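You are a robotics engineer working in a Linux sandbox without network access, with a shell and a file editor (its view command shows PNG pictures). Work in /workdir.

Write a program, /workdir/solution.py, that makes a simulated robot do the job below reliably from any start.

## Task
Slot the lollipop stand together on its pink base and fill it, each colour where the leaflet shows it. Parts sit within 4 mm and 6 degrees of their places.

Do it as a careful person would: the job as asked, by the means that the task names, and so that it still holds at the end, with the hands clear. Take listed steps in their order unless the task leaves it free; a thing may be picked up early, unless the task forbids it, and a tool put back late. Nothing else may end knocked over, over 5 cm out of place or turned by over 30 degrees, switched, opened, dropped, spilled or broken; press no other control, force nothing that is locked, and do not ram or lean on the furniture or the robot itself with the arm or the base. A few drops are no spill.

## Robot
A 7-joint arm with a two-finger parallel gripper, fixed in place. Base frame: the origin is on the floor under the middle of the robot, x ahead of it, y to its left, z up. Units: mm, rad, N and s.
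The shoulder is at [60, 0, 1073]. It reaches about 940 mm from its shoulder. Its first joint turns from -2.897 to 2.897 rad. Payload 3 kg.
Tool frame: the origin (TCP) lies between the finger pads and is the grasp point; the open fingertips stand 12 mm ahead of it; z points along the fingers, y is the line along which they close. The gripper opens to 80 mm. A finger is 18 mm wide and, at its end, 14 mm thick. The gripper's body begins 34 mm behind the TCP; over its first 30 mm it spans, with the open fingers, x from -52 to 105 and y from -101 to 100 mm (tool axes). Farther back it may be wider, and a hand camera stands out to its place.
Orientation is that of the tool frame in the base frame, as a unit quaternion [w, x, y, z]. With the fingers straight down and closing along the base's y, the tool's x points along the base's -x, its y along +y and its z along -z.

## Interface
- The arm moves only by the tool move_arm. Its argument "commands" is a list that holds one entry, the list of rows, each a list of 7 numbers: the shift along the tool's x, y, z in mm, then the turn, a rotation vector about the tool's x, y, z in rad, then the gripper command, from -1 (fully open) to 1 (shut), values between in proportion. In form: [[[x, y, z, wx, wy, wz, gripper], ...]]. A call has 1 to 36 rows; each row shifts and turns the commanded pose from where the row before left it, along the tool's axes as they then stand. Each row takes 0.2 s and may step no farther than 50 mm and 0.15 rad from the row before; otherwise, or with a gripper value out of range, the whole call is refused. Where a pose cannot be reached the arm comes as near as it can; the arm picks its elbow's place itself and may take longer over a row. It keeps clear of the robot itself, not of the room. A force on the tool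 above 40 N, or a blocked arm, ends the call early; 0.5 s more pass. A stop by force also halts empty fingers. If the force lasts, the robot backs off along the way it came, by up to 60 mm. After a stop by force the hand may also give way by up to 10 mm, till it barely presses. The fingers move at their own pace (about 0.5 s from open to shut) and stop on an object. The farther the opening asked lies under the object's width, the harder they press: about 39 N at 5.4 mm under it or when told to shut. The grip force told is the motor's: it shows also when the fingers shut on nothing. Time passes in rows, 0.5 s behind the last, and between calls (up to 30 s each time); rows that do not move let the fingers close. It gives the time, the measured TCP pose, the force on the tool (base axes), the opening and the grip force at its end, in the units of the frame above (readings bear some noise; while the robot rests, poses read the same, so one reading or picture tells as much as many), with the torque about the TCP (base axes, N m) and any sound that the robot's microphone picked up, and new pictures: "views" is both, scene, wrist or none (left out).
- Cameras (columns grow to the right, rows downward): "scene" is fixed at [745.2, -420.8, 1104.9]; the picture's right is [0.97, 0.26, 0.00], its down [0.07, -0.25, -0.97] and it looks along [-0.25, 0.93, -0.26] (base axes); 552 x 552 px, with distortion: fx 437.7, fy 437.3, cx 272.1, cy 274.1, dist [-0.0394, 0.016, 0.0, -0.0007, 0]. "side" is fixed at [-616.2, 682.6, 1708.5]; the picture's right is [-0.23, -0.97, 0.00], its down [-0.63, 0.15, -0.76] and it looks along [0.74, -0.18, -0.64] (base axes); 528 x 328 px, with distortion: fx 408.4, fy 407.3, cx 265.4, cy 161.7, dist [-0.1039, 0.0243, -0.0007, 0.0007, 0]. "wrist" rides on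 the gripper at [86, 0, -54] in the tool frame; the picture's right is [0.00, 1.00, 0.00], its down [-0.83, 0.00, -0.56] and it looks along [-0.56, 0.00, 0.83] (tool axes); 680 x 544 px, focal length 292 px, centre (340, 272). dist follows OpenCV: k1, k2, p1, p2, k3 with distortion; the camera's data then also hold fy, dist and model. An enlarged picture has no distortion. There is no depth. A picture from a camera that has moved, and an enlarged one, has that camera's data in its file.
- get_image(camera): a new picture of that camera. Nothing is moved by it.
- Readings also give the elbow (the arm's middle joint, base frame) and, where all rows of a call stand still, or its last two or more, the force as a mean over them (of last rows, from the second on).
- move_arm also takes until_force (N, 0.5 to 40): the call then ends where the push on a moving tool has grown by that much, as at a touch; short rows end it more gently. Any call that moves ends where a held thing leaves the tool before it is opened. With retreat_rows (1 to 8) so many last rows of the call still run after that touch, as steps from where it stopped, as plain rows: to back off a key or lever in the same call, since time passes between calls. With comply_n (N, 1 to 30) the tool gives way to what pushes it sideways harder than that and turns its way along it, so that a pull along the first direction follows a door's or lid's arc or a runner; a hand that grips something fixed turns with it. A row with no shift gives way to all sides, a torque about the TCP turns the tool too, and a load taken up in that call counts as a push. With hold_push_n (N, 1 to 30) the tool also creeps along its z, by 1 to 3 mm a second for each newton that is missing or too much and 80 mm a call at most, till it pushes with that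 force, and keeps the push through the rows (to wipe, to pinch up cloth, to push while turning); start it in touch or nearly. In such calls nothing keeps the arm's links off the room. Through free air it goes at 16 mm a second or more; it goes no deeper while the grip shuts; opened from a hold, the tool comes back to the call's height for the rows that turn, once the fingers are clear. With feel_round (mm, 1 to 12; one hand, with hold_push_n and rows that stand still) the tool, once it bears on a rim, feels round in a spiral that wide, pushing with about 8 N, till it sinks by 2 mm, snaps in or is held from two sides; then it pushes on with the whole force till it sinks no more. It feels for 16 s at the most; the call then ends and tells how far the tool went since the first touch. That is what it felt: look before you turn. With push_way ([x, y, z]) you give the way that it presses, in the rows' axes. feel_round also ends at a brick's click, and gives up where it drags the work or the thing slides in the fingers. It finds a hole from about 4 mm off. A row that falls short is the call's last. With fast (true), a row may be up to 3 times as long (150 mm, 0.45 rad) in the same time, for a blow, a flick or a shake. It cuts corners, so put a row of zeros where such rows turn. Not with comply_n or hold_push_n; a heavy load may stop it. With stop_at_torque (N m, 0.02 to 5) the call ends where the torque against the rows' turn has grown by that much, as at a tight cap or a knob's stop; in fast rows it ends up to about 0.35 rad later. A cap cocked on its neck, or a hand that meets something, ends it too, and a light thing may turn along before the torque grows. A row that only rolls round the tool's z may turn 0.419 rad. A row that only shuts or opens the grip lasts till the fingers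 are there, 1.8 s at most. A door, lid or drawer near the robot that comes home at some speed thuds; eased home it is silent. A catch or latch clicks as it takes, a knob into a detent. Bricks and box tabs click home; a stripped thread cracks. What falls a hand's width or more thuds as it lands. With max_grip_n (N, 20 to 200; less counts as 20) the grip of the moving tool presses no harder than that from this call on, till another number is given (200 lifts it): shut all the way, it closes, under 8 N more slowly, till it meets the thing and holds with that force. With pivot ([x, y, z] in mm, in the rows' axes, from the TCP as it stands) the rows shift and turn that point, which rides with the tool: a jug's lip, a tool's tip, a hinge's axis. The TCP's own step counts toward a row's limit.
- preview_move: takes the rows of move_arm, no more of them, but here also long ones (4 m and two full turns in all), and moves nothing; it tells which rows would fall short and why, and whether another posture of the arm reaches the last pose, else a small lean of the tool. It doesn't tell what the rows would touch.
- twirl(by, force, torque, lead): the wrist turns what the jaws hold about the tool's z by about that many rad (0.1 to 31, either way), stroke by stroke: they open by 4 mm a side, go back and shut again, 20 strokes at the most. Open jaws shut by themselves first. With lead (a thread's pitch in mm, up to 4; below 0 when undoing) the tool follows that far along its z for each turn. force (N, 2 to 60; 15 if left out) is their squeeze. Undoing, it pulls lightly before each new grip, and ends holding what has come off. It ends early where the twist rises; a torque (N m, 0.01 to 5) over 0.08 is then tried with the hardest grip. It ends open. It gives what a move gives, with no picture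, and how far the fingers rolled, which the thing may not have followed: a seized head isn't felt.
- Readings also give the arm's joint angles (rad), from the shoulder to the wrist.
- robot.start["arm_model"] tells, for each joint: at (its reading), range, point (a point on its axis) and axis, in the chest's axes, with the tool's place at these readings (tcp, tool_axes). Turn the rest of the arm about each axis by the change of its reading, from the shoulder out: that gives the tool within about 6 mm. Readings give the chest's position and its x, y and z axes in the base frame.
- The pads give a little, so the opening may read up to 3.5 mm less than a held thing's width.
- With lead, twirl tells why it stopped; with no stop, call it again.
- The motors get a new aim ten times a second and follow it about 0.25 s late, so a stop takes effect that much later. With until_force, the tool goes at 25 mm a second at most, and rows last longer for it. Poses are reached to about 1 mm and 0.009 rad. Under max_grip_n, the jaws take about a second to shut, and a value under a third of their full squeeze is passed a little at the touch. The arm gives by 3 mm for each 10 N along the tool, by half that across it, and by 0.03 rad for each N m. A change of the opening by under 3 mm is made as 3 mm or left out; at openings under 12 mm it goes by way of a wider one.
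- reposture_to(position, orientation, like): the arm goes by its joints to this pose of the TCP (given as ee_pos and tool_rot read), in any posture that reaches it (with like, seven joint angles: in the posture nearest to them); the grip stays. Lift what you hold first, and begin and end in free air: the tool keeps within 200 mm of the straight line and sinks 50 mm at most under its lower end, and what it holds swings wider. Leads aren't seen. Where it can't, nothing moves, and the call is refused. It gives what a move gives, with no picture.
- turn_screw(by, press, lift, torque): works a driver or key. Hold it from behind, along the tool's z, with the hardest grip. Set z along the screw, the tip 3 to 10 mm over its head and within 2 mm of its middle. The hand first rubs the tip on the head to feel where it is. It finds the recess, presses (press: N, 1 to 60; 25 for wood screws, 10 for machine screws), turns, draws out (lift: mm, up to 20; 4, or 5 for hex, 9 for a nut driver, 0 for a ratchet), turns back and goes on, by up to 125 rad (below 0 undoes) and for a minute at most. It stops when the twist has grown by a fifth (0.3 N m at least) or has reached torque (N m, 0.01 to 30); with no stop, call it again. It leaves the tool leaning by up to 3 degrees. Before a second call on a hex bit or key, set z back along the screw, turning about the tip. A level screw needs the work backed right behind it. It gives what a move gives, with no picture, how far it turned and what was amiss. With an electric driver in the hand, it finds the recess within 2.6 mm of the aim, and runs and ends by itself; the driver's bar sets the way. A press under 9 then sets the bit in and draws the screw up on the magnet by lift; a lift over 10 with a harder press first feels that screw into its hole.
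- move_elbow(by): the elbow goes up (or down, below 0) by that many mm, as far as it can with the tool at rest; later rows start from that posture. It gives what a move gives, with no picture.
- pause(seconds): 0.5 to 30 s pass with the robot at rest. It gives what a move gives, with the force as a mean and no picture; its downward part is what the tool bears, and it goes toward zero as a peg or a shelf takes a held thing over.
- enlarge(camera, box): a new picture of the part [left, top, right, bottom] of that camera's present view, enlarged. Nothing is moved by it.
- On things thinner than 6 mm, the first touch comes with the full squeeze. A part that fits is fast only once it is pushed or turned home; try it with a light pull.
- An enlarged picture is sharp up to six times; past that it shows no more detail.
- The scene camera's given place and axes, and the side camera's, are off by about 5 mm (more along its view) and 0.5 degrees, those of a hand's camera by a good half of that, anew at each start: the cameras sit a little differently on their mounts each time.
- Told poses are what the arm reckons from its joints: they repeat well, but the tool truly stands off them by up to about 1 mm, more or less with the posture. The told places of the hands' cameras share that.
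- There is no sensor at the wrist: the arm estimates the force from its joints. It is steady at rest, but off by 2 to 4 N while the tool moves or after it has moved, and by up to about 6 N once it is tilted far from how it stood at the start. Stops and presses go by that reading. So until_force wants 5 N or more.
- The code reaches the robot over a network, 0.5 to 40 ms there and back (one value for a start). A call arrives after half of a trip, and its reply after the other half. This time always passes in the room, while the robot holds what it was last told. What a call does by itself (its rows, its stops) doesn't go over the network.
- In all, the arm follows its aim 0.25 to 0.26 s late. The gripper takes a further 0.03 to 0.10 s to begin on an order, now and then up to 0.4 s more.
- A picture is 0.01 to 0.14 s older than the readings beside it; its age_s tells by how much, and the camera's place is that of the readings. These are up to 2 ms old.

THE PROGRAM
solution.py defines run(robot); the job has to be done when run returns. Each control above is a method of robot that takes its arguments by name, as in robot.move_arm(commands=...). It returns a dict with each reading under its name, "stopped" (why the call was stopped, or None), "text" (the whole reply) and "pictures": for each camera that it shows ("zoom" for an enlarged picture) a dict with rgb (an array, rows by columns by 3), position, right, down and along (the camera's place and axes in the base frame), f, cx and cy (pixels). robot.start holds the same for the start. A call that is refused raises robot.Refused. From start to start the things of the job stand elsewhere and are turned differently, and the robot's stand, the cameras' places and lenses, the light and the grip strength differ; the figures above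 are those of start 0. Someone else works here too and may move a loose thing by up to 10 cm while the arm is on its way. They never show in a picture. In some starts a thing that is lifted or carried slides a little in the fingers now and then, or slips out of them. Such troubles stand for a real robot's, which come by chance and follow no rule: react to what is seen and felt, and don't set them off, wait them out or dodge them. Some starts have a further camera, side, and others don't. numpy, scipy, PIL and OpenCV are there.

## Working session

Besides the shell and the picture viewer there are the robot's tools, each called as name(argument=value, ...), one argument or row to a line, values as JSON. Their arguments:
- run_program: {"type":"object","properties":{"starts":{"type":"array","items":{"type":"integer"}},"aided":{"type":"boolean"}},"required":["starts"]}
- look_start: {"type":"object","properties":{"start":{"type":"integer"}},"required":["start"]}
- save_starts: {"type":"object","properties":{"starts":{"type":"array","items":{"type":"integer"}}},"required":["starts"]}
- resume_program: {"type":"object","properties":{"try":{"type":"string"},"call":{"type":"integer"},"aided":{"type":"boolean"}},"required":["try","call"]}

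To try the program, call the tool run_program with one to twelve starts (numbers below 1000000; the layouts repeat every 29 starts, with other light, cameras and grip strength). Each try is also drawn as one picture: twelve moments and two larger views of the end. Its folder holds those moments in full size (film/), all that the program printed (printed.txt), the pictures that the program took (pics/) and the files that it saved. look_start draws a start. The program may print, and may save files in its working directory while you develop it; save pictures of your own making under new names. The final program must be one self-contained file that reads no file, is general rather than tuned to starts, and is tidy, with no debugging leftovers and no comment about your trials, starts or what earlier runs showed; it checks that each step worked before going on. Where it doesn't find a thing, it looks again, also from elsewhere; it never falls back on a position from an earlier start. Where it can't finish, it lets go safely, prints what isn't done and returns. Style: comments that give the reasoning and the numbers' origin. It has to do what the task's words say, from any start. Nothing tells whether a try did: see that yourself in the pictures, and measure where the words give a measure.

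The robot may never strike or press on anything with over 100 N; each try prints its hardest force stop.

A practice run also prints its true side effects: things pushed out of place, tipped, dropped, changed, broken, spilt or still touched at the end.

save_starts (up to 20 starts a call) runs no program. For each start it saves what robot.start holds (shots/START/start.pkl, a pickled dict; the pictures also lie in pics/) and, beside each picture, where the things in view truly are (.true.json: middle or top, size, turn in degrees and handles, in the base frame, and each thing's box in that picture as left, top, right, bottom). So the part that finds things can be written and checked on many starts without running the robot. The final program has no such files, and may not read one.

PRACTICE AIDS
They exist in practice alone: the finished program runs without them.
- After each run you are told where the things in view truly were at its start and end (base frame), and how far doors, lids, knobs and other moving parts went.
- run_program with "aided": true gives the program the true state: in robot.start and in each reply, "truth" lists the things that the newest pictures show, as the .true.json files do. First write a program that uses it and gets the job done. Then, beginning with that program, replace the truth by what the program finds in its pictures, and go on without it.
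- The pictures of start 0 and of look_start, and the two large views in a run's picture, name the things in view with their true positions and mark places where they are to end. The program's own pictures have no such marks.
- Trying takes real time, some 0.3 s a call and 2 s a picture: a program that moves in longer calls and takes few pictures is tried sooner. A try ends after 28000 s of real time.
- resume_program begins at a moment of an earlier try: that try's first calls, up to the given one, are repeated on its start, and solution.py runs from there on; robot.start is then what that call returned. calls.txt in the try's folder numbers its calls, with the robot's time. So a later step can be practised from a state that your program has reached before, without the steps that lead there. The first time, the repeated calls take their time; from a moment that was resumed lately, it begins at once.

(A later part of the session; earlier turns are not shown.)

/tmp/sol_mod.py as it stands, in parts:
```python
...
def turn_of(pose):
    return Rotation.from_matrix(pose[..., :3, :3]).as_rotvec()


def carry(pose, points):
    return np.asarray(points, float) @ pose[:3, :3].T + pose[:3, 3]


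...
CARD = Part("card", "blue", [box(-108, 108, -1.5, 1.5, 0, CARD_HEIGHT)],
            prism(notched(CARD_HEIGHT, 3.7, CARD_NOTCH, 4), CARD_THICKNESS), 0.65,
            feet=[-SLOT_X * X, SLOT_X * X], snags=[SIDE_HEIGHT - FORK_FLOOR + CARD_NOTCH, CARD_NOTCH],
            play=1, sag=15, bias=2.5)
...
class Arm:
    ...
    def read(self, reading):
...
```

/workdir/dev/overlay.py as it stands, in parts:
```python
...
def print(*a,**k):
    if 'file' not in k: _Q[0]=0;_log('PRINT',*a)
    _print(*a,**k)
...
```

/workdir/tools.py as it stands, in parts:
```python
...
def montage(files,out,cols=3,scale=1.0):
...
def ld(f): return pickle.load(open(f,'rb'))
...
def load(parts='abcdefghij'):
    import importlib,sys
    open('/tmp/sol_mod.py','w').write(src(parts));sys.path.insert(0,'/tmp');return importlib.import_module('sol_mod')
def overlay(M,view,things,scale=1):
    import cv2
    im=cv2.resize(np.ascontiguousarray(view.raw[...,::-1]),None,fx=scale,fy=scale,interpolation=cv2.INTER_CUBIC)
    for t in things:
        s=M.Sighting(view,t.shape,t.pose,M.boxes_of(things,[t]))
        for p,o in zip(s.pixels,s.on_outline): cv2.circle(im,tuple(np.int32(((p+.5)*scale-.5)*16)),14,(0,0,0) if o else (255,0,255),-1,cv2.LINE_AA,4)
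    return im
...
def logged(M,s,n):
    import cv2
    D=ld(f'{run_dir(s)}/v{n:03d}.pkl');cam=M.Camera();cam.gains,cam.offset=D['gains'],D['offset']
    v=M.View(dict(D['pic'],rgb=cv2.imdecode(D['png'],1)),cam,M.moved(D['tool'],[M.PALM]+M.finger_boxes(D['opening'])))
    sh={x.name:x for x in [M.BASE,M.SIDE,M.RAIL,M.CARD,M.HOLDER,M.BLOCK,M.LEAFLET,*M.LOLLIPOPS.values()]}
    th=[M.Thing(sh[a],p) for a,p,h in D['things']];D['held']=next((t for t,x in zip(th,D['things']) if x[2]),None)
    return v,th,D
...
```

View /workdir/runs/067_start5052/film.png

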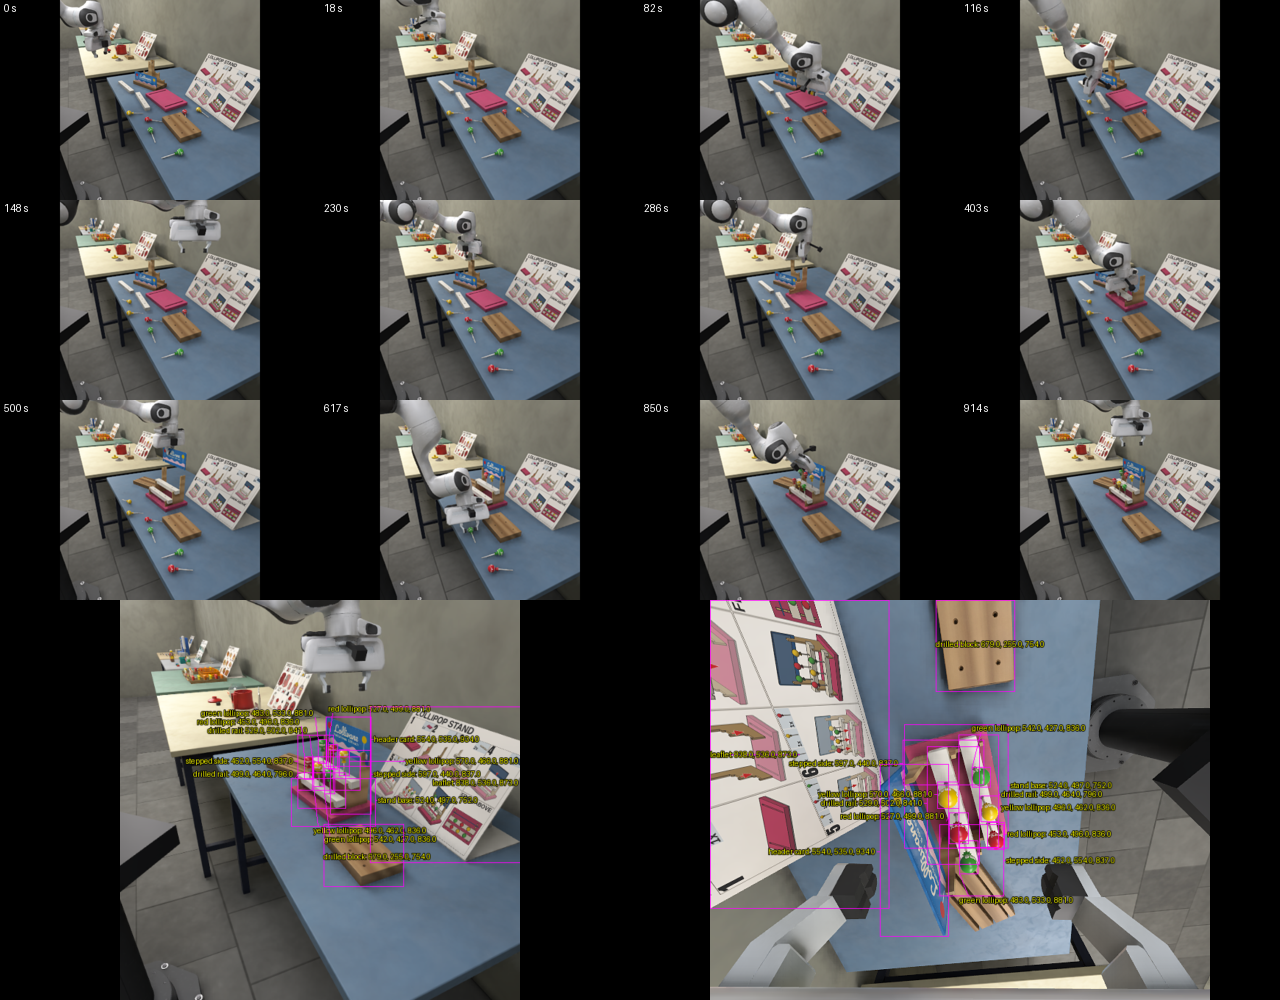

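```bash
cd /workdir && cat dev/overlay.py; grep -n -i -E "card" runs/066_start5038/log.txt | cut -c1-220 | head -70
```

```text
# ======== DEV OVERLAY ========
import pickle,time,traceback
np.set_printoptions(precision=1,suppress=True,linewidth=220)
_L=open('log.txt','w');_J=[None];_N=[0];_TR=[[]];_T=[0];_C=[0]
def _log(*a): print('%5.0f c%-3d'%(_T[0],_C[0]),*a,file=_L,flush=True)
def _wrap(cls,name,before=None,after=None):
    f=getattr(cls,name)
    def g(self,*a,**k):
        if before: before(self,*a,**k)
        r=f(self,*a,**k)
        if after: after(self,r,*a,**k)
        return r
    setattr(cls,name,g)
class _Rob:
    def __init__(s,r): s.r=r;s.start=r.start;s.Refused=r.Refused
    def __getattr__(s,n):
        def g(**k):
            _C[0]+=1
            try: r=getattr(s.r,n)(**k)
            except s.Refused as e: _log('REFUSED',n,e);raise
            _T[0]=r.get('time_s',_T[0])
            if r.get('truth') and r.get('pictures'): _TR[0]=r['truth']
            ex={a:b for a,b in r.items() if a not in('stopped','text','time_s','ee_pos','tool_rot','force','ft_torque','opening','grip_force','joint angles','elbow','chest position','chest axes','pictures','truth','age_s') and 'mean' not in a and 'joints allow' not in a and a not in('taken','stops so far') and not a.startswith('stopped') and 'times; it' not in a}
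            if r.get('stopped') or ex: _log('   !',n,(r.get('stopped') or '').replace('the force on the tool changed by as much as was asked','TOUCH').split('; the commanded')[0][:150],ex,r.get('force'),r.get('opening'))
            return r
        return g
_CEN={'base':[0,0,12],'side':[0,0,87.5],'rail':[0,0,11],'card':[0,0,46],'panel holder':[0,0,13],'drilled block':[0,0,14],'leaflet':[0,96,133]}
def _err(t):
    c=carry(t.pose,_CEN.get(t.shape.name,[0,0,-31.8]))
    e=[(c-x['centre'],x['tilt']) for x in _TR[0] if t.shape.name in x['name']]
    return min(e,key=lambda v:norm(v[0])) if e else ''
def _saw(self,v,pic):
    j=_J[0];_N[0]+=1;v.n=_N[0]
    pickle.dump(dict(pic={k:x for k,x in pic.items() if k!='rgb'},png=cv2.imencode('.png',pic['rgb'])[1],tool=self.tool,opening=self.opening,posture=self.posture,gains=self.camera.gains,offset=self.camera.offset,
      things=[(t.shape.name,t.pose,t is j.held) for t in j.scene.things],h=j.scene.table_height,outline=j.scene.table_outline,truth=_TR[0]),open('v%03d.pkl'%v.n,'wb'))
_wrap(Arm,'view_of',after=_saw)
_wrap(Arm,'read',lambda s,r:setattr(s,'force',np.array(r['force'])))
_ft=fit_things;_Q=[0]
def fit_things(things,views,*a,**k):
    f=_ft(things,views,*a,**k)
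    if not _Q[0]: _log('    fit',things[0].shape.name[:6],len(things),'v',[v.n for v in views],'sup %.2f col %.2f n %d'%(f.support,f.colour,f.samples),'d',Thing(things[0].shape,f.pose).middle-things[0].middle,turn_of(f.pose@inv(things[0].pose))/DEG,'err',*_err(Thing(things[0].shape,f.pose)))
    return f
def _q(v):
    def g(*a,**k): _Q[0]=v
    return g
def _fm(s,r,v): _Q[0]=0;_log('found',len(s.things),'missing',s.missing(),'cpu %.0f'%time.process_time())
_wrap(Scene,'find_missing',_q(1),_fm)
_wrap(Job,'survey',after=lambda s,r:_log('gains',s.arm.camera.gains*10,'cam',s.arm.camera.offset[:3,3],'table %.1f'%s.scene.table_height,[p.name[0] for p in s.stand.places[5:]]))
_wrap(Job,'take',lambda s,t,p:_log('TAKE',t.shape.name,t.pose[:3,3],'cost %.1f gap %d rise %d'%(p.cost,p.gap,p.rise),'z',p.tool[:3,2]*10,'cpu %.0f'%time.process_time()))
_wrap(Job,'seat',lambda s,p:_log('SEAT',p.name))
_wrap(Job,'release',lambda s,*a:_log('RELEASE',s.arm.force))
_wrap(Job,'lay_elsewhere',lambda s,t,*a:_log('LAY',t.shape.name),lambda s,r,*a:_log('laid',r))
_wrap(Job,'straighten_side',lambda s,p:_log('STRAIGHTEN',p.name))
_wrap(Job,'straighten_lollipop',lambda s,p:_log('TOUCHUP',p.name,s.stand.lean(p),_err(p.thing)[1:]),lambda s,r,p:_log('TOUCHED',s.stand.lean(p),_err(p.thing)[1:]))
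_wrap(Planner,'pushing',after=lambda s,r,t:_log('PUSH',t.shape.name,t.pose[:3,3],'cost %.1f'%r[0].cost,r[1]))
_wrap(Job,'look_again',lambda s,*a:_log('LOOK AGAIN'))
_wrap(Job,'hover',after=lambda s,g,p,h:_log('  hover',h,*(s.misfit(s.goal_of(p))@s.base.pose[:3,:3]),'F',s.arm.force))
_wrap(Job,'lower',after=lambda s,r,p,*a:_log('  lower',*(s.misfit(s.goal_of(p))@s.base.pose[:3,:3]),'F',s.arm.force@s.base.pose[:3,:3]))
def _sf(s,f,views,sc):
    _log('    stand v',[v.n for v in views],'share %.2f n %d'%(_LF[0].share,_LF[0].samples),'d',(s.base.pose-s.rest)[:3,3]@s.rest[:3,:3],*[f"{p.name[0]}{(p.thing.middle-Thing(p.shape,s.due(p)).middle)@s.rest[:3,:3]}t{(_err(p.thing) or '??')[1]}" for p in s.places[:4] if p.thing])
_LF=[None];_wrap(Fit,'__init__',after=lambda s,*a:_LF.__setitem__(0,s))
_wrap(Stand,'fit',after=_sf)
_wrap(Arm,'reposture',lambda s,q,r:(r or np.abs(s.posture-q).max()>.7) and _log('   repost rise',r,(s.posture-q)*10,q*10),lambda s,_,q,r:r and _log('   reposted',s.short,(s.posture-q)*10))
_wrap(Job,'straighten_frame',lambda s,p:_log('FRAME',p.name))
_H=[None]
def _fh0(s,v,**k): _Q[0]=1;_H[0]=(s.hold,time.process_time());_FL.clear()
def _fh1(s,r,v,**k):
    _Q[0]=0;f=next((f for f in _FL if f.pose is s.held.pose),_FL[0])
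    if not r: _log('    HELD NOT SEEN')
    _log('    held',s.held.shape.name[:6],'v',_N[0],'sup %.2f first %.2f/%d'%(f.support,_FL[0].support,len(_FL)),'slid',(s.hold@inv(_H[0][0]))[:3,3],turn_of(s.hold@inv(_H[0][0]))/DEG,'err',*_err(s.held),'op',s.arm.opening)
_FL=[];_wrap(Fit,'__init__',after=lambda s,*a:_FL.append(s))
_wrap(Job,'fit_held',_fh0,_fh1)
_wrap(Stand,'sits',after=lambda s,r,p,*a:r or _log('  NOT SITTING',p.name))
_wrap(Job,'inspect',lambda s:_log('INSPECT'))
_print=print
def print(*a,**k):
    if 'file' not in k: _Q[0]=0;_log('PRINT',*a)
    _print(*a,**k)
_wrap(Job,'__init__',after=lambda s,*a:_J.__setitem__(0,s))
_run=run
def run(robot):
    try: _run(_Rob(robot))
    except Exception as e: _log(traceback.format_exc());print('CRASH',repr(e)[:200])
    finally:
        _log('END',[(t['name'].split()[0][:3],t['tilt']) for t in _TR[0] if t.get('centre',[0,0,0])[2]>790 and any(k in t['name'] for k in('lolli','rail','side','header'))])
        print('t',_T[0],'calls',_C[0],'pics',_N[0],'cpu %.0f'%time.process_time())
100:  346 c207 TAKE card [305.9 662.2 746.3] cost 0.9 gap 17 rise 65 z [ -0.1  -0.2 -10. ] cpu 86
101:  354 c213     fit card 1 v [55] sup 0.94 col 1.00 n 138 d [-0.9  0.5  0.1] [ 0.6 -0.4  0.2] err [ 1.4 -0.5  0.4] 0
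102:  357 c215     fit card 1 v [56] sup 1.00 col 1.00 n 102 d [0.1 0.1 0.4] [-0.4 -0.2 -0. ] err [ 1.5 -0.4  0.9] 0
103:  362 c219     held card v 57 sup 1.00 first 1.00/1 slid [ 0.1 -0.4  0. ] [-0.8 -0.9  0.2] err [1.7 0.1 1.5] 1 op 2.7
104:  362 c219 SEAT header card
105:  374 c228     held card v 60 sup 0.75 first 0.44/49 slid [ 5.5  0.6 21.8] [-0.4 30.4 -0.8] err [ 1.1  0.7 -1.6] 31 op 2.7
106:  383 c235     held card v 63 sup 0.75 first 0.48/2 slid [-1.2  0.4 -1.4] [ 0.  -0.1 -0.1] err [1.6 0.1 0.6] 1 op 2.7
108:  385 c237     held card v 64 sup 0.99 first 0.99/1 slid [-0.1 -0.2 -0. ] [0.  0.2 0.1] err [2.1 0.8 0.3] 1 op 2.7
112:  392 c243     held card v 67 sup 0.59 first 0.46/49 slid [-1.3 -0.2 -1.6] [ 0.1 -6.7 -0.2] err [1.  0.5 1. ] 7 op 2.7
115:  398 c248     held card v 70 sup 0.54 first 0.61/49 slid [ 0.8  0.2 -0.2] [-0.   0.3  0.2] err [1.4 1.2 1. ] 1 op 2.7
117:  402 c250     held card v 71 sup 0.88 first 0.88/1 slid [-0.4  0.1 -0. ] [-0.1  0.  -0. ] err [1.3 0.4 1.7] 1 op 2.7
119:  403 c252     held card v 72 sup 0.90 first 0.90/1 slid [ 0.1 -0.3 -0. ] [0.1 0.  0. ] err [1.  0.9 1.1] 0 op 2.7
123:  409 c257     held card v 75 sup 0.56 first 0.56/49 slid [ 0. -0. -0.] [-0.  0.  0.] err [-2.2  2.9 -5. ] 7 op 2.7
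128:  418 c262     fit card 1 v [76] sup 0.09 col 1.00 n 157 d [-3.1 -0.4  0.5] [-1.8 -3.3 -0.8] err [10.4 -6.1 -2.2] 8
129:  418 c262   NOT SITTING header card
134:  431 c271     fit card 1 v [77, 78, 79] sup 0.38 col 0.61 n 670 d [-1.6  0.8  2. ] [-2.5 -3.8  0.9] err [12.6 -5.3 -0.3] 8
135:  431 c271   NOT SITTING header card
136:  452 c282     fit card 1 v [77, 78, 79, 80, 81, 82] sup 0.44 col 0.61 n 1343 d [-3.   2.3  0.9] [-0.9 -1.3  2.4] err [11.2 -3.7 -1.4] 8
137:  452 c282   NOT SITTING header card
138:  452 c282 PRINT Trying again: the header card does not sit right
144:  471 c294     fit card 1 v [77, 78, 79, 83, 84, 85] sup 0.38 col 0.75 n 1155 d [-3.1  0.7  0.4] [-0.1 -1.  -1.1] err [ 8.1 -3.  -1. ] 8
151:  471 c294     fit card 1 v [77, 78, 79, 83, 84, 85] sup 0.43 col 0.59 n 1200 d [-0.8  3.7  3.1] [ 0.4 -0.3  2.1] err [15.7 -3.6 -8.6] 8
152:  471 c294   NOT SITTING header card
153:  471 c294 found 14 missing ['card'] cpu 112
154:  499 c305 found 14 missing ['card'] cpu 113
155:  518 c317 found 14 missing ['card'] cpu 113
156:  541 c329 found 14 missing ['card'] cpu 114
157:  559 c341 found 14 missing ['card'] cpu 114
158:  578 c353 found 14 missing ['card'] cpu 115
159:  604 c367 found 14 missing ['card'] cpu 115
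173:  642 c388     fit card 1 v [104, 105, 106] sup 0.60 col 0.74 n 573 d [ 0.6 -0.2  1.7] [ 0.1 -0.2  0.2] err [ 2.6 -1.2  1.7] 0
174:  663 c399     fit card 1 v [107, 108, 109] sup 0.93 col 0.72 n 644 d [-0.1  0.5 -0.4] [ 0.4 -0.   0.1] err [ 2.5 -0.7  1.3] 0
297: 1004 c664     fit card 1 v [200, 201, 202] sup 0.91 col 0.73 n 639 d [-0.5 -0.1 -0.2] [0.1 0.1 0. ] err [ 2.2 -0.6  1.4] 0
324: 1068 c701     fit card 1 v [207, 208, 209] sup 0.94 col 0.71 n 632 d [ 0.1  0.  -0.1] [-0.1 -0.  -0.1] err [ 2.5 -0.6  0.9] 0
```

```bash
cd /workdir && sed -n 85,210p src/d_vision.py; sed -n 60,122p src/e_finding.py
```

```text
        self.normals = self.along[:, ::-1] * [1, -1]
        out = ((view.project(carry(pose, self.places + 0.1 * outward[keep])) - self.pixels) * self.normals).sum(1)
        self.normals[out < 0] *= -1
        self.on_outline = outward[keep].any(1)

    def search(self, reach):
        """Notes, for each edge sample, the strongest few steps within its reach (pixels) across the edge."""
        offsets = np.arange(-np.ceil(reach.max()) - 3, np.ceil(reach.max()) + 3.1, 0.5)
        lines = self.pixels[:, None] + offsets[:, None] * self.normals[:, None]
        profile = sum(self.view.sample(lines + aside * self.along[:, None]) for aside in (-1, 0, 1)) / 3
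        own = likeness(profile, self.shape.colour)
        if isinstance(self.shape, Lollipop):  # stick and print are white
            own = np.maximum(own * (self.places[:, 2:] > -STICK_START - 1), likeness(1.5 * profile, "white"))
        inside, outside = own[:, :-8], own[:, 8:]
        step = norm(profile[:, 3:] - profile[:, :-3], axis=2)
        step = (step[:, 1:] + step[:, :-1]) / 2
        before, here, after = step[:, 1:-3], step[:, 2:-2], step[:, 3:-1]
        # A sharpening camera rings beside a strong step, so weak neighbours of one do not count.
        peak = (here > before) & (here >= after) & (here > 0.3 * cv2.dilate(here, np.ones((1, 13), np.uint8)))
        peak &= np.abs(offsets[4:-4]) <= reach[:, None]
        contrast = here / (0.15 + profile[:, 4:-4].max(2))
        strength = peak * contrast ** 2 / (contrast ** 2 + 0.06 ** 2)
        strength *= np.where(self.on_outline[:, None], 0.3 + 0.3 * inside + 0.4 * inside * (1 - outside), 0.6)
        places = offsets[4:-4] + 0.25 * (after - before) / np.maximum(2 * here - before - after, 1e-6) * peak
        best = np.argsort(-strength, axis=1)[:, :self.CHOICES]
        self.steps, self.strengths, self.coloured = (np.take_along_axis(a, best, 1) for a in (places, strength, inside))

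    def offsets(self, camera_from_thing):
        return ((self.view.pixels_of(carry(camera_from_thing, self.places)) - self.pixels) * self.normals).sum(1)


class Fit:
    """Finds the values, in units of their spread, at which the expected edges lie best on the seen ones.

    arrange(values) gives the pose of each of the shapes, and may also set the camera's offset. support is the share
    of the expected edges that were seen, for the direction of motion in which that share is least: a rail that has
    slid along itself fails by its ends. colour is the share of the seen outline with the right colour inside.
    """

    def __init__(self, shapes, views, arrange, count, screens=()):
        self.values, self.share, self.support, self.colour, self.samples = np.zeros(count), 0.0, 0.0, 0.0, 0
        self.closeness, self.seen = 0.0, 0
        for widest, starts in ((60, 40), (12, 8), (2.5, 1)):
            poses = arrange(self.values)
            sightings = []
            for index, view in itertools.product(range(len(shapes)), views):
                others = [b for k, shape in enumerate(shapes) if k != index for b in moved(poses[k], shape.boxes)]
                sighting = Sighting(view, shapes[index], poses[index], [*screens, *others])
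                if len(sighting.places):
                    sightings.append((index, sighting))
            self.samples = sum(len(s.places) for _, s in sightings)
            if self.samples < 15:
                self.share = self.support = 0.0
                break
            slopes = self.slopes(sightings, arrange)
            for (_, sighting), slope in zip(sightings, slopes):
                sighting.search(np.clip(2.5 * norm(slope, axis=1) + 2, 0, widest))
            self.settle([s for _, s in sightings], np.vstack(slopes), starts, widest)
        self.poses = arrange(self.values)

    def slopes(self, sightings, arrange):
        """How far each edge sample moves across its edge for a unit of each value."""
        columns = []
        for nudge in np.eye(len(self.values)) * 0.01:
            poses = arrange(self.values + nudge)
            columns.append([s.offsets(inv(s.view.pose) @ poses[index]) / 0.01 for index, s in sightings])
        return [np.stack(of_sighting, 1) for of_sighting in zip(*columns)]

    def settle(self, sightings, slopes, starts, widest):
        """From several starts at once: share each sample among its steps, solve, and narrow the sharing."""
        steps, strengths, coloured, on_outline = (np.concatenate([getattr(s, name) for s in sightings])
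                                                  for name in ("steps", "strengths", "coloured", "on_outline"))
        identity = np.eye(len(self.values))
        changes = np.random.default_rng(0).normal(size=(starts, len(identity))) * (np.arange(starts) > 0)[:, None]
        alike = max(1, len(steps) / 60)  # neighbouring samples err alike, so they count as about 60 in all
        first = np.clip(0.5 * np.median(norm(slopes, axis=1)), 1, widest / 3)
        for width in np.r_[np.geomspace(first, 0.6, 9), 0.6, 0.6]:
            errors = steps - (changes @ slopes.T)[:, :, None]
            pull = strengths * np.exp(-0.5 * (errors / width) ** 2)
            share = pull / (pull.sum(2, keepdims=True) + 0.15) / (alike * width ** 2)
            normal = (slopes.T * share.sum(2)[:, None, :]) @ slopes + identity
            wanted = (share * errors).sum(2) @ slopes - (self.values + changes)
            changes = changes + np.linalg.solve(normal, wanted[..., None])[..., 0]
        best = np.argmax(pull.max(2).sum(1) / alike - 0.15 * ((self.values + changes) ** 2).sum(1))
        self.values, self.closeness = self.values + changes[best], pull[best].max(1).mean()
        matched = (np.abs(errors[best]) < 1.3) & (strengths > 0.12)
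        seen, due = matched.any(1), matched.any(1) | on_outline  # a crease may be lit so evenly that it does not show
        told, possible = (slopes[k].T @ slopes[k] + 4 * alike * identity for k in (seen, due))
        self.seen, self.share = seen.sum(), seen.sum() / max(due.sum(), 1)
        self.support = min(np.linalg.eigvals(inv(possible) @ told).real.min(), self.share)
        self.colour = (coloured * matched).max(1)[on_outline].sum() / max((seen & on_outline).sum(), 1)

    @property
    def pose(self):
        return self.poses[0]

    @property
    def good(self):
        return self.support > 0.42 and self.support * self.colour > 0.14


def fit_things(things, views, shifts, turns, screens=(), frame=None):
    """Fits things as one body that may be off by about shifts (mm) and turns (rad) along and about a frame's axes."""
    frame = shift(things[0].middle) if frame is None else frame
    spread = np.r_[np.broadcast_to(shifts, 3), np.broadcast_to(turns, 3)]
    local = [inv(frame) @ thing.pose for thing in things]

    def arrange(values):
        change = frame @ shift((values * spread)[:3]) @ turn((values * spread)[3:])
        return [change @ pose for pose in local]

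    return Fit([thing.shape for thing in things], views, arrange, 6, screens)


def calibrate(camera, base, views):
    """Fits the base and the camera's offset (told as about 3 mm and 0.3 degrees) to views from all round."""
    spread = np.array([6, 6, 6, 0.002, 0.002, 0.04, 3, 3, 4, 0.006, 0.006, 0.006])

    def arrange(values):
        place, lean, offset, twist = np.split(values * spread, 4)
        camera.offset = shift(offset) @ turn(twist)
        return [base.pose @ shift(place) @ turn(lean)]

    return Fit([BASE], views, arrange, 12)


            scores.append(cv2.filter2D(evidence, -1, 0.6 * inner / inner.sum() - 0.4 * ring / ring.sum()))
        best, which = np.max(scores, 0), np.argmax(scores, 0)
        peaks = np.argwhere((best == cv2.dilate(best, np.ones((9, 9), np.uint8))) & (best > 0.33))
        return [shift(self.points[i, j]) @ turn(angles[which[i, j]] * Z)
                for i, j in sorted(peaks, key=lambda peak: -best[tuple(peak)])[:8]]


class Scene:
    """All that is known to be on the table."""

    def __init__(self):
        self.table_height, self.table_outline, self.things = 0.0, None, []

    def missing(self):
        return [shape.name for shape, count in KIT.items() if len(self.all(shape)) < count]

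    def gone(self, thing, pose, views):
        """Whether the views look on where the thing would be in this pose, and show another colour there."""
        points, screens = carry(pose, thing.shape.inside), boxes_of(self.things, [thing])
        shown = sum(view.shows(points, screens).mean() for view in views)
        return shown > 0.6 and colour_share(views, points[None], thing.shape.colour, screens)[0] < 0.15

    def all(self, shape):
        return [thing for thing in self.things if thing.shape is shape]

    def from_edge(self, point):
        """How far inside the table's outline a point lies."""
        return cv2.pointPolygonTest(self.table_outline, (float(point[0]), float(point[1])), True)

    def possible(self, thing, leeway=0):
        """Whether a thing can be there: over the table, not inside another, and, if a lollipop, not afloat."""
        bearers = self.all(HOLDER) if thing.shape in (SIDE, CARD) else []
        centres = carry(thing.pose, thing.shape.balls[:, :3])
        gaps = room_round(centres[:, None], np.zeros(1), boxes_of(self.things, bearers))
        if self.from_edge(thing.pose[:3, 3]) < -30:
            return False
        if isinstance(thing.shape, Lollipop):
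            lies = min(gaps[0], centres[0, 2] - self.table_height) < BALL_RADIUS + 9 + leeway
            return gaps[0] > 6 and (lies or (thing.pose[2, 2] > 0.3 and gaps.min() < 5 + leeway))
        return np.mean(gaps < 4) < 0.08

    def locate(self, thing, views, shifts, turns):
        """Fits a thing. Far views tell little of height, so it is taken to lie on the table if that fits as well."""
        screens = boxes_of(self.things, [thing])
        fit = fit_things([thing], views, shifts, turns, screens)
        flat = Thing(thing.shape, lying(Thing(thing.shape, fit.pose), self.table_height))
        if isinstance(thing.shape, Lollipop) and np.all(np.less(apart(flat.pose, fit.pose), (15, 0.5))):
            flat_fit = fit_things([flat], views, (3, 3, 0.5), (0.01, 0.01, 0.1), screens)
            return flat_fit if flat_fit.closeness > 0.85 * fit.closeness else fit
        return fit

    def add_best(self, shape, guesses, views, shifts, turns, count):
        """Fits the shape from each guess, and adds the best fits until there are count things of this shape."""
        screens, scored = boxes_of(self.things), []
        for guess in guesses:
            if self.possible(Thing(shape, guess), leeway=15):
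                fit = self.locate(Thing(shape, guess), views, shifts, turns)
                if shape is RAIL and lacks_holes(fit.pose, views, screens):  # then it has rolled over
                    fit = max((self.locate(Thing(RAIL, rolled(fit.pose, k)), views, 4, 0.05) for k in (1, 2, 3)),
                              key=lambda other: other.closeness - lacks_holes(other.pose, views, screens))
                filled = colour_share(views, carry(fit.pose, shape.inside)[None], shape.colour, screens)[0]
                scored += [(fit.support + filled, fit)] if fit.good else []
        for score, fit in sorted(scored, key=lambda entry: -entry[0]):
```

```bash
cd /workdir && sed -n 105,128p runs/066_start5038/log.txt | cut -c1-200; python3 - <<'E'
from tools import *
M=load()
ims=[]
for n in (65,72,73,77,78,79):
    v,th,D=logged(M,'066_start5038',n)
    ims.append(overlay(M,v,[t for t in th if t.shape in (M.CARD,M.SIDE,M.RAIL)]))
montage(ims,'v/m.png',3,0.9)
E
grep -h -A14 "SEAT header" runs/0[4-6]*/log.txt | grep -E "lower" | awk '{print}' | wc -l
```

```text
  374 c228     held card v 60 sup 0.75 first 0.44/49 slid [ 5.5  0.6 21.8] [-0.4 30.4 -0.8] err [ 1.1  0.7 -1.6] 31 op 2.7
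  383 c235     held card v 63 sup 0.75 first 0.48/2 slid [-1.2  0.4 -1.4] [ 0.  -0.1 -0.1] err [1.6 0.1 0.6] 1 op 2.7
  383 c235     stand v [61] share 0.90 n 781 d [-0.9  0.1 -0.3] l[-0.2 -0.2 -0. ]t0 r[ 0.  -0.1 -0. ]t0 f[0.1 0.  0. ]t0 b[ 0.3 -0.  -0. ]t0
  385 c237     held card v 64 sup 0.99 first 0.99/1 slid [-0.1 -0.2 -0. ] [0.  0.2 0.1] err [2.1 0.8 0.3] 1 op 2.7
  385 c237     stand v [64] share 0.96 n 812 d [-0.7  0.  -0.3] l[-0.2 -0.1 -0. ]t0 r[-0.  -0.1 -0. ]t0 f[ 0.1  0.1 -0.1]t0 b[ 0.3  0.1 -0. ]t0
  388 c239   hover 0 [-0.3 -0.6 41.5] [-0.3 -0.1 40.7] F [ 1.3  1.1 -0.9]
  392 c240    ! move_arm stopped in row 21: TOUCH {} [0.1, 0.8, 0.6] 2.7
  392 c243     held card v 67 sup 0.59 first 0.46/49 slid [-1.3 -0.2 -1.6] [ 0.1 -6.7 -0.2] err [1.  0.5 1. ] 7 op 2.7
  392 c243     stand v [65] share 0.94 n 769 d [ 1.5 -0.3 -0.1] l[ 3.  -0.2 -0.1]t4 r[ 1.1  0.1 -0. ]t2 f[-0.5  0.1 -0.1]t0 b[ 1.7  0.1 -0. ]t0
  392 c243   lower [ 2.1 -0.1  3.9] [ 0.9  0.4 25.5] F [-0.3  0.7  0.6]
  398 c248     held card v 70 sup 0.54 first 0.61/49 slid [ 0.8  0.2 -0.2] [-0.   0.3  0.2] err [1.4 1.2 1. ] 1 op 2.7
  398 c248     stand v [68] share 0.96 n 947 d [-1.2 -0.1 -0.4] l[ 0.3 -0.2 -0. ]t0 r[ 0.1 -0.1 -0. ]t0 f[ 0.3 -0.1  0. ]t0 b[ 0.2 -0.1 -0. ]t0
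  402 c250     held card v 71 sup 0.88 first 0.88/1 slid [-0.4  0.1 -0. ] [-0.1  0.  -0. ] err [1.3 0.4 1.7] 1 op 2.7
  402 c250     stand v [71] share 0.94 n 944 d [-1.1 -0.  -0.2] l[ 0.3 -0.2 -0. ]t0 r[ 0.  -0.1 -0. ]t0 f[ 0.2 -0.   0. ]t0 b[ 0.3 -0.  -0. ]t0
  403 c252     held card v 72 sup 0.90 first 0.90/1 slid [ 0.1 -0.3 -0. ] [0.1 0.  0. ] err [1.  0.9 1.1] 0 op 2.7
  403 c252     stand v [72] share 0.95 n 921 d [-1.4 -0.3 -0.5] l[ 0.3 -0.2 -0. ]t0 r[ 0.2 -0.1 -0. ]t0 f[ 0.3 -0.  -0. ]t0 b[ 0.3 -0.1 -0. ]t0
  405 c253   hover 1 [-1.   1.  40.9] [-1.  -0.4 40.9] F [0.3 0.6 0. ]
  409 c254    ! move_arm stopped in row 20: TOUCH {} [-0.5, 1.1, 1.9] 2.7
  409 c257     held card v 75 sup 0.56 first 0.56/49 slid [ 0. -0. -0.] [-0.  0.  0.] err [-2.2  2.9 -5. ] 7 op 2.7
  409 c257     stand v [73] share 0.96 n 853 d [-0.8 -0.1 -0.1] l[ 3.1 -0.2 -0.1]t3 r[ 1.9  0.1 -0. ]t2 f[ 1.5  0.1 -0. ]t0 b[ 3.4  0.2 -0. ]t0
  409 c257   lower [-7.7  0.9  7.7] [-7.7  0.1  9.2] F [-1.   0.7  1.9]
  413 c258 RELEASE [0.8 1.  1.4]
  418 c262     stand v [76] share 0.73 n 1153 d [-1.2  0.5 -0.3] l[-0.2  0.  -0. ]t4 r[-2.4 -0.  -0. ]t4 f[-1.9  0.  -0. ]t0 b[1.2 0.  0.1]t0
  418 c262     fit card 1 v [76] sup 0.09 col 1.00 n 157 d [-3.1 -0.4  0.5] [-1.8 -3.3 -0.8] err [10.4 -6.1 -2.2] 8
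56
```

View /workdir/v/m.png

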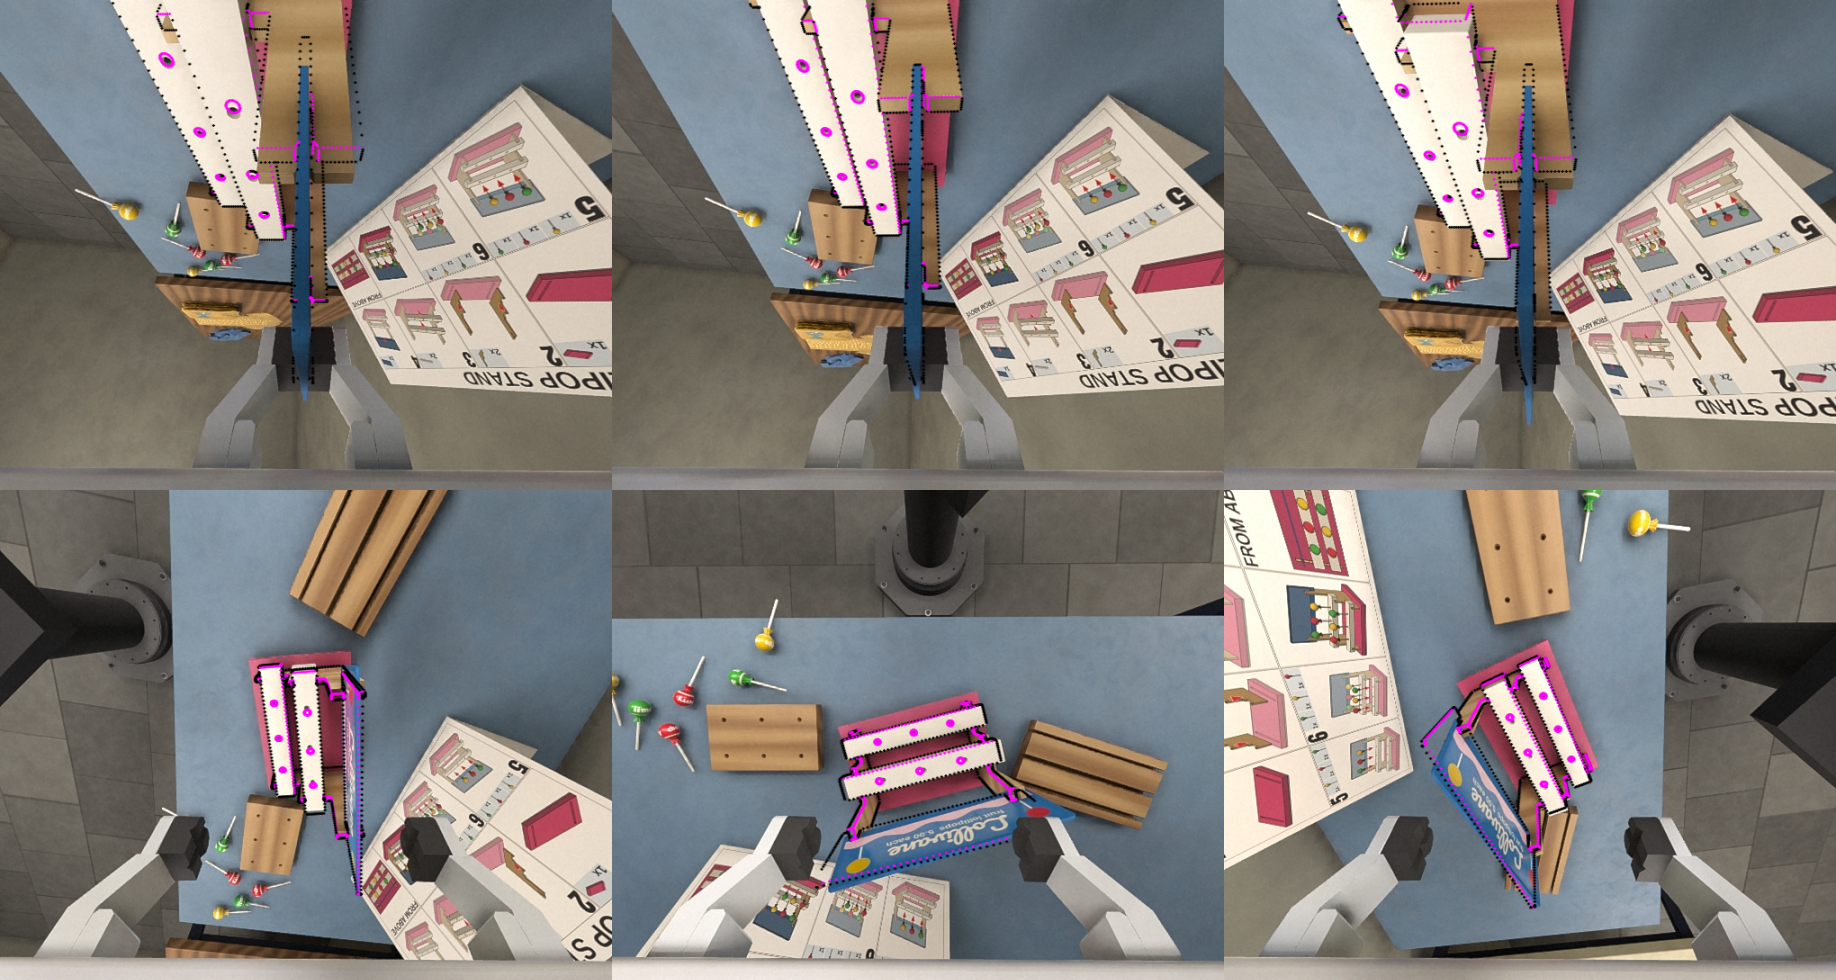

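```bash
cd /workdir && cat > /tmp/lw.py <<'E'
import glob,re,numpy as np
R={}
for f in sorted(glob.glob('runs/0[3-6]*/log.txt')):
    kind=None;L=open(f).read().split('\n');sup=None
    for i,l in enumerate(L):
        if ' SEAT ' in l: kind=next(k for k in('lollipop','side','rail','card') if k in l)
        if ' held ' in l: sup=float(l.split('sup')[1].split()[0])
        if ' lower ' in l and kind:
            v=[np.array(x.split(),float) for x in re.findall(r'\[([^\]]*)\]',l)][:-1]
            if not v or len(v[0])!=3: continue
            nxt=next((x for x in L[i+1:] if any(k in x for k in('RELEASE','hover','PRINT'))),'')
            ok='RELEASE' in nxt
            R.setdefault(kind,[]).append((f.split('/')[1],ok,np.array(v),sup))
for k,r in R.items():
    ok=[x for x in r if x[1]]
    print(k,len(r),len(ok))
    a=np.array([[np.abs(x[2][:,0]).max(),np.abs(x[2][:,1]).max(),x[2][:,2].max(),x[3] or 0] for x in ok])
    print(np.percentile(a,[0,2,10,50,90,98,100],axis=0).round(2).T)
    if k=='card':
        for x in r:
            if not x[1] or np.abs(x[2][:,0]).max()>3 or x[2][:,2].max()>4.5 or (x[3] or 1)<0.7: print('  ',x[0],x[1],x[2].tolist(),x[3])
E
python3 /tmp/lw.py
```

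```text
Traceback (most recent call last):
  File "/tmp/lw.py", line 7, in <module>
    if ' held ' in l: sup=float(l.split('sup')[1].split()[0])
                                ~~~~~~~~~~~~~~^^^
IndexError: list index out of range
```

```bash
cd /workdir && sed -i "s/if ' held ' in l:/if ' held ' in l and 'sup' in l:/" /tmp/lw.py && python3 /tmp/lw.py
```

```text
side 232 219
[[ 0.1   0.1   0.2   0.5   0.8   1.06  2.  ]
 [ 0.    0.    0.1   0.3   0.7   0.86  0.9 ]
 [-0.4  -0.06  0.3   0.8   1.2   1.6   2.  ]
 [ 0.9   0.92  0.96  0.99  1.    1.    1.  ]]
rail 222 204
[[ 0.    0.    0.1   0.5   0.9   1.19  1.6 ]
 [ 0.    0.1   0.2   0.5   0.7   0.9   1.3 ]
 [-0.2  -0.1   0.1   0.55  0.9   1.09  2.3 ]
 [ 0.67  0.72  0.75  0.92  1.    1.    1.  ]]
card 94 82
[[ 0.    0.    0.1   0.3   0.79  1.55  7.7 ]
 [ 0.1   0.1   0.2   0.4   0.79  0.9   1.3 ]
 [-1.7  -1.44 -0.6   1.    4.14  5.93  9.2 ]
 [ 0.56  0.74  0.92  1.    1.    1.    1.  ]]
   032_start41 True [[0.0, -0.1, 2.7], [0.0, -0.1, 4.7]] 0.99
   034_start53 True [[-0.1, 0.2, 4.3], [-0.1, -0.9, 6.3]] 0.93
   034_start86 True [[0.2, 0.4, 3.4], [0.1, -1.3, 5.0]] 0.91
   043_start102 True [[-0.3, 0.6, 3.3], [-0.3, 0.2, 4.8]] 0.97
   043_start120 True [[-0.1, 0.2, 3.0], [-0.0, 0.2, 5.5]] 0.97
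   043_start53 False [[0.3, 0.4, 4.2], [0.3, -0.7, 7.0]] 1.0
   043_start53 False [[0.9, 0.1, 5.0], [0.9, 1.2, 7.6]] 0.52
   043_start53 False [[0.2, 0.1, 5.0], [0.2, -0.8, 6.9]] 0.98
   043_start53 False [[1.5, -0.5, 17.0], [1.5, -0.8, 17.0]] 0.98
   043_start53 False [[0.1, 0.4, 5.3], [0.1, 0.0, 6.9]] 1.0
   046_start1023 True [[-0.2, 0.6, 3.4], [-0.2, 0.4, 5.7]] 0.99
   061_start5018 False [[0.7, -0.0, 5.4], [0.7, -0.4, 9.7]] 0.97
   061_start5018 False [[1.5, 0.2, 6.3], [1.5, -0.1, 7.1]] 0.71
   061_start5018 False [[0.8, -0.1, 6.2], [0.8, -0.2, 8.5]] 0.99
   061_start5018 False [[1.7, 0.0, 5.7], [1.7, -0.3, 8.2]] 0.98
   061_start5018 False [[1.6, -0.3, 6.0], [1.6, -0.0, 7.0]] 0.73
   061_start5018 False [[0.2, 0.2, 3.8], [0.2, -0.3, 7.2]] 0.97
   061_start5018 True [[2.6, -0.0, 4.7], [2.6, 0.2, 4.7]] 0.92
   066_start5038 False [[2.1, -0.1, 3.9], [0.9, 0.4, 25.5]] 0.59
   066_start5038 True [[-7.7, 0.9, 7.7], [-7.7, 0.1, 9.2]] 0.56
lollipop 486 485
[[0.   0.   0.1  0.4  0.8  1.83 3.7 ]
 [0.   0.   0.1  0.7  1.6  2.33 5.5 ]
 [1.6  1.7  1.8  2.   2.2  2.4  3.5 ]
 [0.55 0.56 0.58 0.68 0.86 0.95 1.  ]]
```

```bash
cd /workdir && ls dev; cat > /tmp/tw.py <<'E'
import glob,re,numpy as np
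from tools import *
M=load()
np.set_printoptions(precision=2,suppress=True,linewidth=200)
for d in sorted(glob.glob('runs/06[1456]_start*')):
    try: L=open(d+'/log.txt').read().split('\n')
    except: continue
    for i,l in enumerate(L):
        if 'held card v' in l and any(' lower ' in x for x in L[i+1:i+3]):
            n=int(l.split(' v ')[1].split()[0])
            D=ld(f'{d}/v{n:03d}.pkl'); p=next(p for a,p,h in D['things'] if h)
            H=M.inv(D['tool'])@p
            ft=M.carry(H,M.CARD.feet); ft=ft[np.argsort(-ft[:,0])]
            print(d[5:],n,'normal',np.degrees(H[[0,2],1]*np.sign(H[1,1])),'feet y near/far',ft[:,1],'cam',D['offset'][:3,3],np.degrees(M.turn_of(D['offset'])))
E
PYTHONPATH=. python3 /tmp/tw.py
```

```text
cal5.npy
calib0.py
drop.py
e2.py
ends.py
ex_base.py
final_v2.py
final_v3.py
final_v4.py
final_v5.py
final_v6.py
final_v7.py
flips.py
jumps.py
kin.py
lint.py
lolis.py
moved.py
offsets.py
overlay.py
roll.py
scenes.pkl
series.py
slips.py
stages.py
t_1004.py
t_5018.py
t_colour.py
t_fallen.py
t_held.py
t_holes.py
t_jump.py
t_lean.py
t_plan.py
t_push.py
t_rack.py
t_rays.py
t_reach.py
t_route.py
t_shift.py
t_sits.py
t_survey.py
t_tilt.py
t_white.py
tilts.py
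track.py
track2.py
truthscene.py
white.pklTraceback (most recent call last):
  File "/tmp/tw.py", line 3, in <module>
    M=load()
  File "/workdir/tools.py", line 44, in load
    open('/tmp/sol_mod.py','w').write(src(parts));sys.path.insert(0,'/tmp');return importlib.import_module('sol_mod')
                                                                                   ~~~~~~~~~~~~~~~~~~~~~~~^^^^^^^^^^^
    return _bootstrap._gcd_import(name[level:], package, level)
           ~~~~~~~~~~~~~~~~~~~~~~^^^^^^^^^^^^^^^^^^^^^^^^^^^^^^
  File "<frozen importlib._bootstrap>", line 1395, in _gcd_import
  File "<frozen importlib._bootstrap>", line 1360, in _find_and_load
  File "<frozen importlib._bootstrap>", line 1331, in _find_and_load_unlocked
  File "<frozen importlib._bootstrap>", line 935, in _load_unlocked
  File "<frozen importlib._bootstrap_external>", line 1023, in exec_module
  File "<frozen importlib._bootstrap>", line 488, in _call_with_frames_removed
  File "/tmp/sol_mod.py", line 14, in <module>
    import cv2
ModuleNotFoundError: No module named 'cv2'
```

```bash
cd /workdir && PYTHONPATH=.:$PYTHONPATH python3 /tmp/tw.py
```

```text
061_start5017 60 normal [-0.05 -0.1 ] feet y near/far [0.93 0.78] cam [-1.96  0.88 -3.58] [-0.02  0.07  0.14]
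061_start5018 51 normal [0.32 0.5 ] feet y near/far [0.18 1.27] cam [ 3.18 -1.68  3.76] [-0.29  0.11 -0.6 ]
061_start5018 55 normal [0.4  0.53] feet y near/far [0.45 1.82] cam [ 3.18 -1.68  3.76] [-0.29  0.11 -0.6 ]
061_start5018 57 normal [0.41 0.51] feet y near/far [0.46 1.9 ] cam [ 3.18 -1.68  3.76] [-0.29  0.11 -0.6 ]
061_start5018 59 normal [0.47 0.58] feet y near/far [0.39 2.05] cam [ 3.18 -1.68  3.76] [-0.29  0.11 -0.6 ]
061_start5018 63 normal [0.37 0.47] feet y near/far [0.17 1.49] cam [ 3.18 -1.68  3.76] [-0.29  0.11 -0.6 ]
061_start5018 73 normal [0.21 0.52] feet y near/far [0.48 1.2 ] cam [ 3.18 -1.68  3.76] [-0.29  0.11 -0.6 ]
061_start5018 77 normal [0.33 0.55] feet y near/far [-0.06  1.04] cam [ 3.18 -1.68  3.76] [-0.29  0.11 -0.6 ]
061_start5020 76 normal [-0.11  0.19] feet y near/far [0.62 0.26] cam [-3.52 -2.19 -0.28] [ 0.21 -0.18  0.35]
064_start5027 58 normal [-0.05  0.24] feet y near/far [0.45 0.28] cam [ 2.62 -0.15  0.57] [-0.13 -0.01  0.07]
064_start5030 58 normal [-0.04 -0.19] feet y near/far [1.11 0.99] cam [ 0.21 -1.45 -4.29] [ 0.24  0.29 -0.17]
064_start5036 78 normal [-0.06  0.12] feet y near/far [0.56 0.35] cam [-2.92  0.51 -3.97] [-0.14 -0.26  0.28]
064_start5041 51 normal [-0.34 -0.13] feet y near/far [ 0.91 -0.2 ] cam [-0.26 -0.24 -4.27] [-0.03  0.09 -0.09]
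064_start5043 49 normal [-0.11  0.17] feet y near/far [0.5  0.14] cam [-2.69  1.7  -2.56] [-0.04  0.08 -0.03]
064_start5044 71 normal [-0.05  0.17] feet y near/far [-0.53 -0.68] cam [ 2.05  1.43 -3.46] [-0.07 -0.05  0.22]
065_start5027 57 normal [-0.09  0.23] feet y near/far [-0.12 -0.42] cam [ 2.03 -0.51  1.4 ] [-0.17  0.05  0.11]
065_start5035 56 normal [0.04 0.13] feet y near/far [-0.03  0.11] cam [1.09 1.43 2.28] [-0.09  0.25  0.06]
065_start5041 50 normal [-0.31 -0.06] feet y near/far [ 0.2  -0.81] cam [-0.95 -0.02 -4.35] [-0.02  0.15 -0.06]
065_start5044 66 normal [0.03 0.18] feet y near/far [-0.27 -0.18] cam [ 2.27  1.56 -3.15] [-0.05 -0.07  0.21]
066_start5017 54 normal [ 0.02 -0.17] feet y near/far [0.44 0.52] cam [-2.55  1.02 -3.09] [0.01 0.17 0.2 ]
066_start5023 58 normal [-0.07  0.24] feet y near/far [0.96 0.74] cam [-2.1  -1.52  0.12] [ 0.13 -0.06 -0.13]
066_start5030 51 normal [-0.18 -0.04] feet y near/far [1.17 0.59] cam [ 0.33 -1.82 -3.5 ] [ 0.24  0.27 -0.14]
066_start5031 88 normal [0.06 0.13] feet y near/far [0.34 0.53] cam [-1.6   1.64 -0.07] [ 0.17 -0.03  0.03]
066_start5033 73 normal [-0.04  0.02] feet y near/far [0.64 0.52] cam [ 0.25 -1.46  0.92] [0.08 0.14 0.14]
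066_start5038 67 normal [ 0.39 -0.51] feet y near/far [-0.05  1.85] cam [ 0.69 -2.   -3.94] [ 0.05 -0.34  0.15]
066_start5038 75 normal [ 0.4  -0.47] feet y near/far [-0.18  1.62] cam [ 0.69 -2.   -3.94] [ 0.05 -0.34  0.15]
066_start5040 62 normal [-0.14 -0.02] feet y near/far [0.84 0.39] cam [ 0.66 -0.3   0.36] [-0.11  0.04 -0.07]
066_start5045 42 normal [-0.08  0.14] feet y near/far [-0.17 -0.42] cam [ 1.91 -3.76 -3.05] [-0.04  0.32 -0.02]
```

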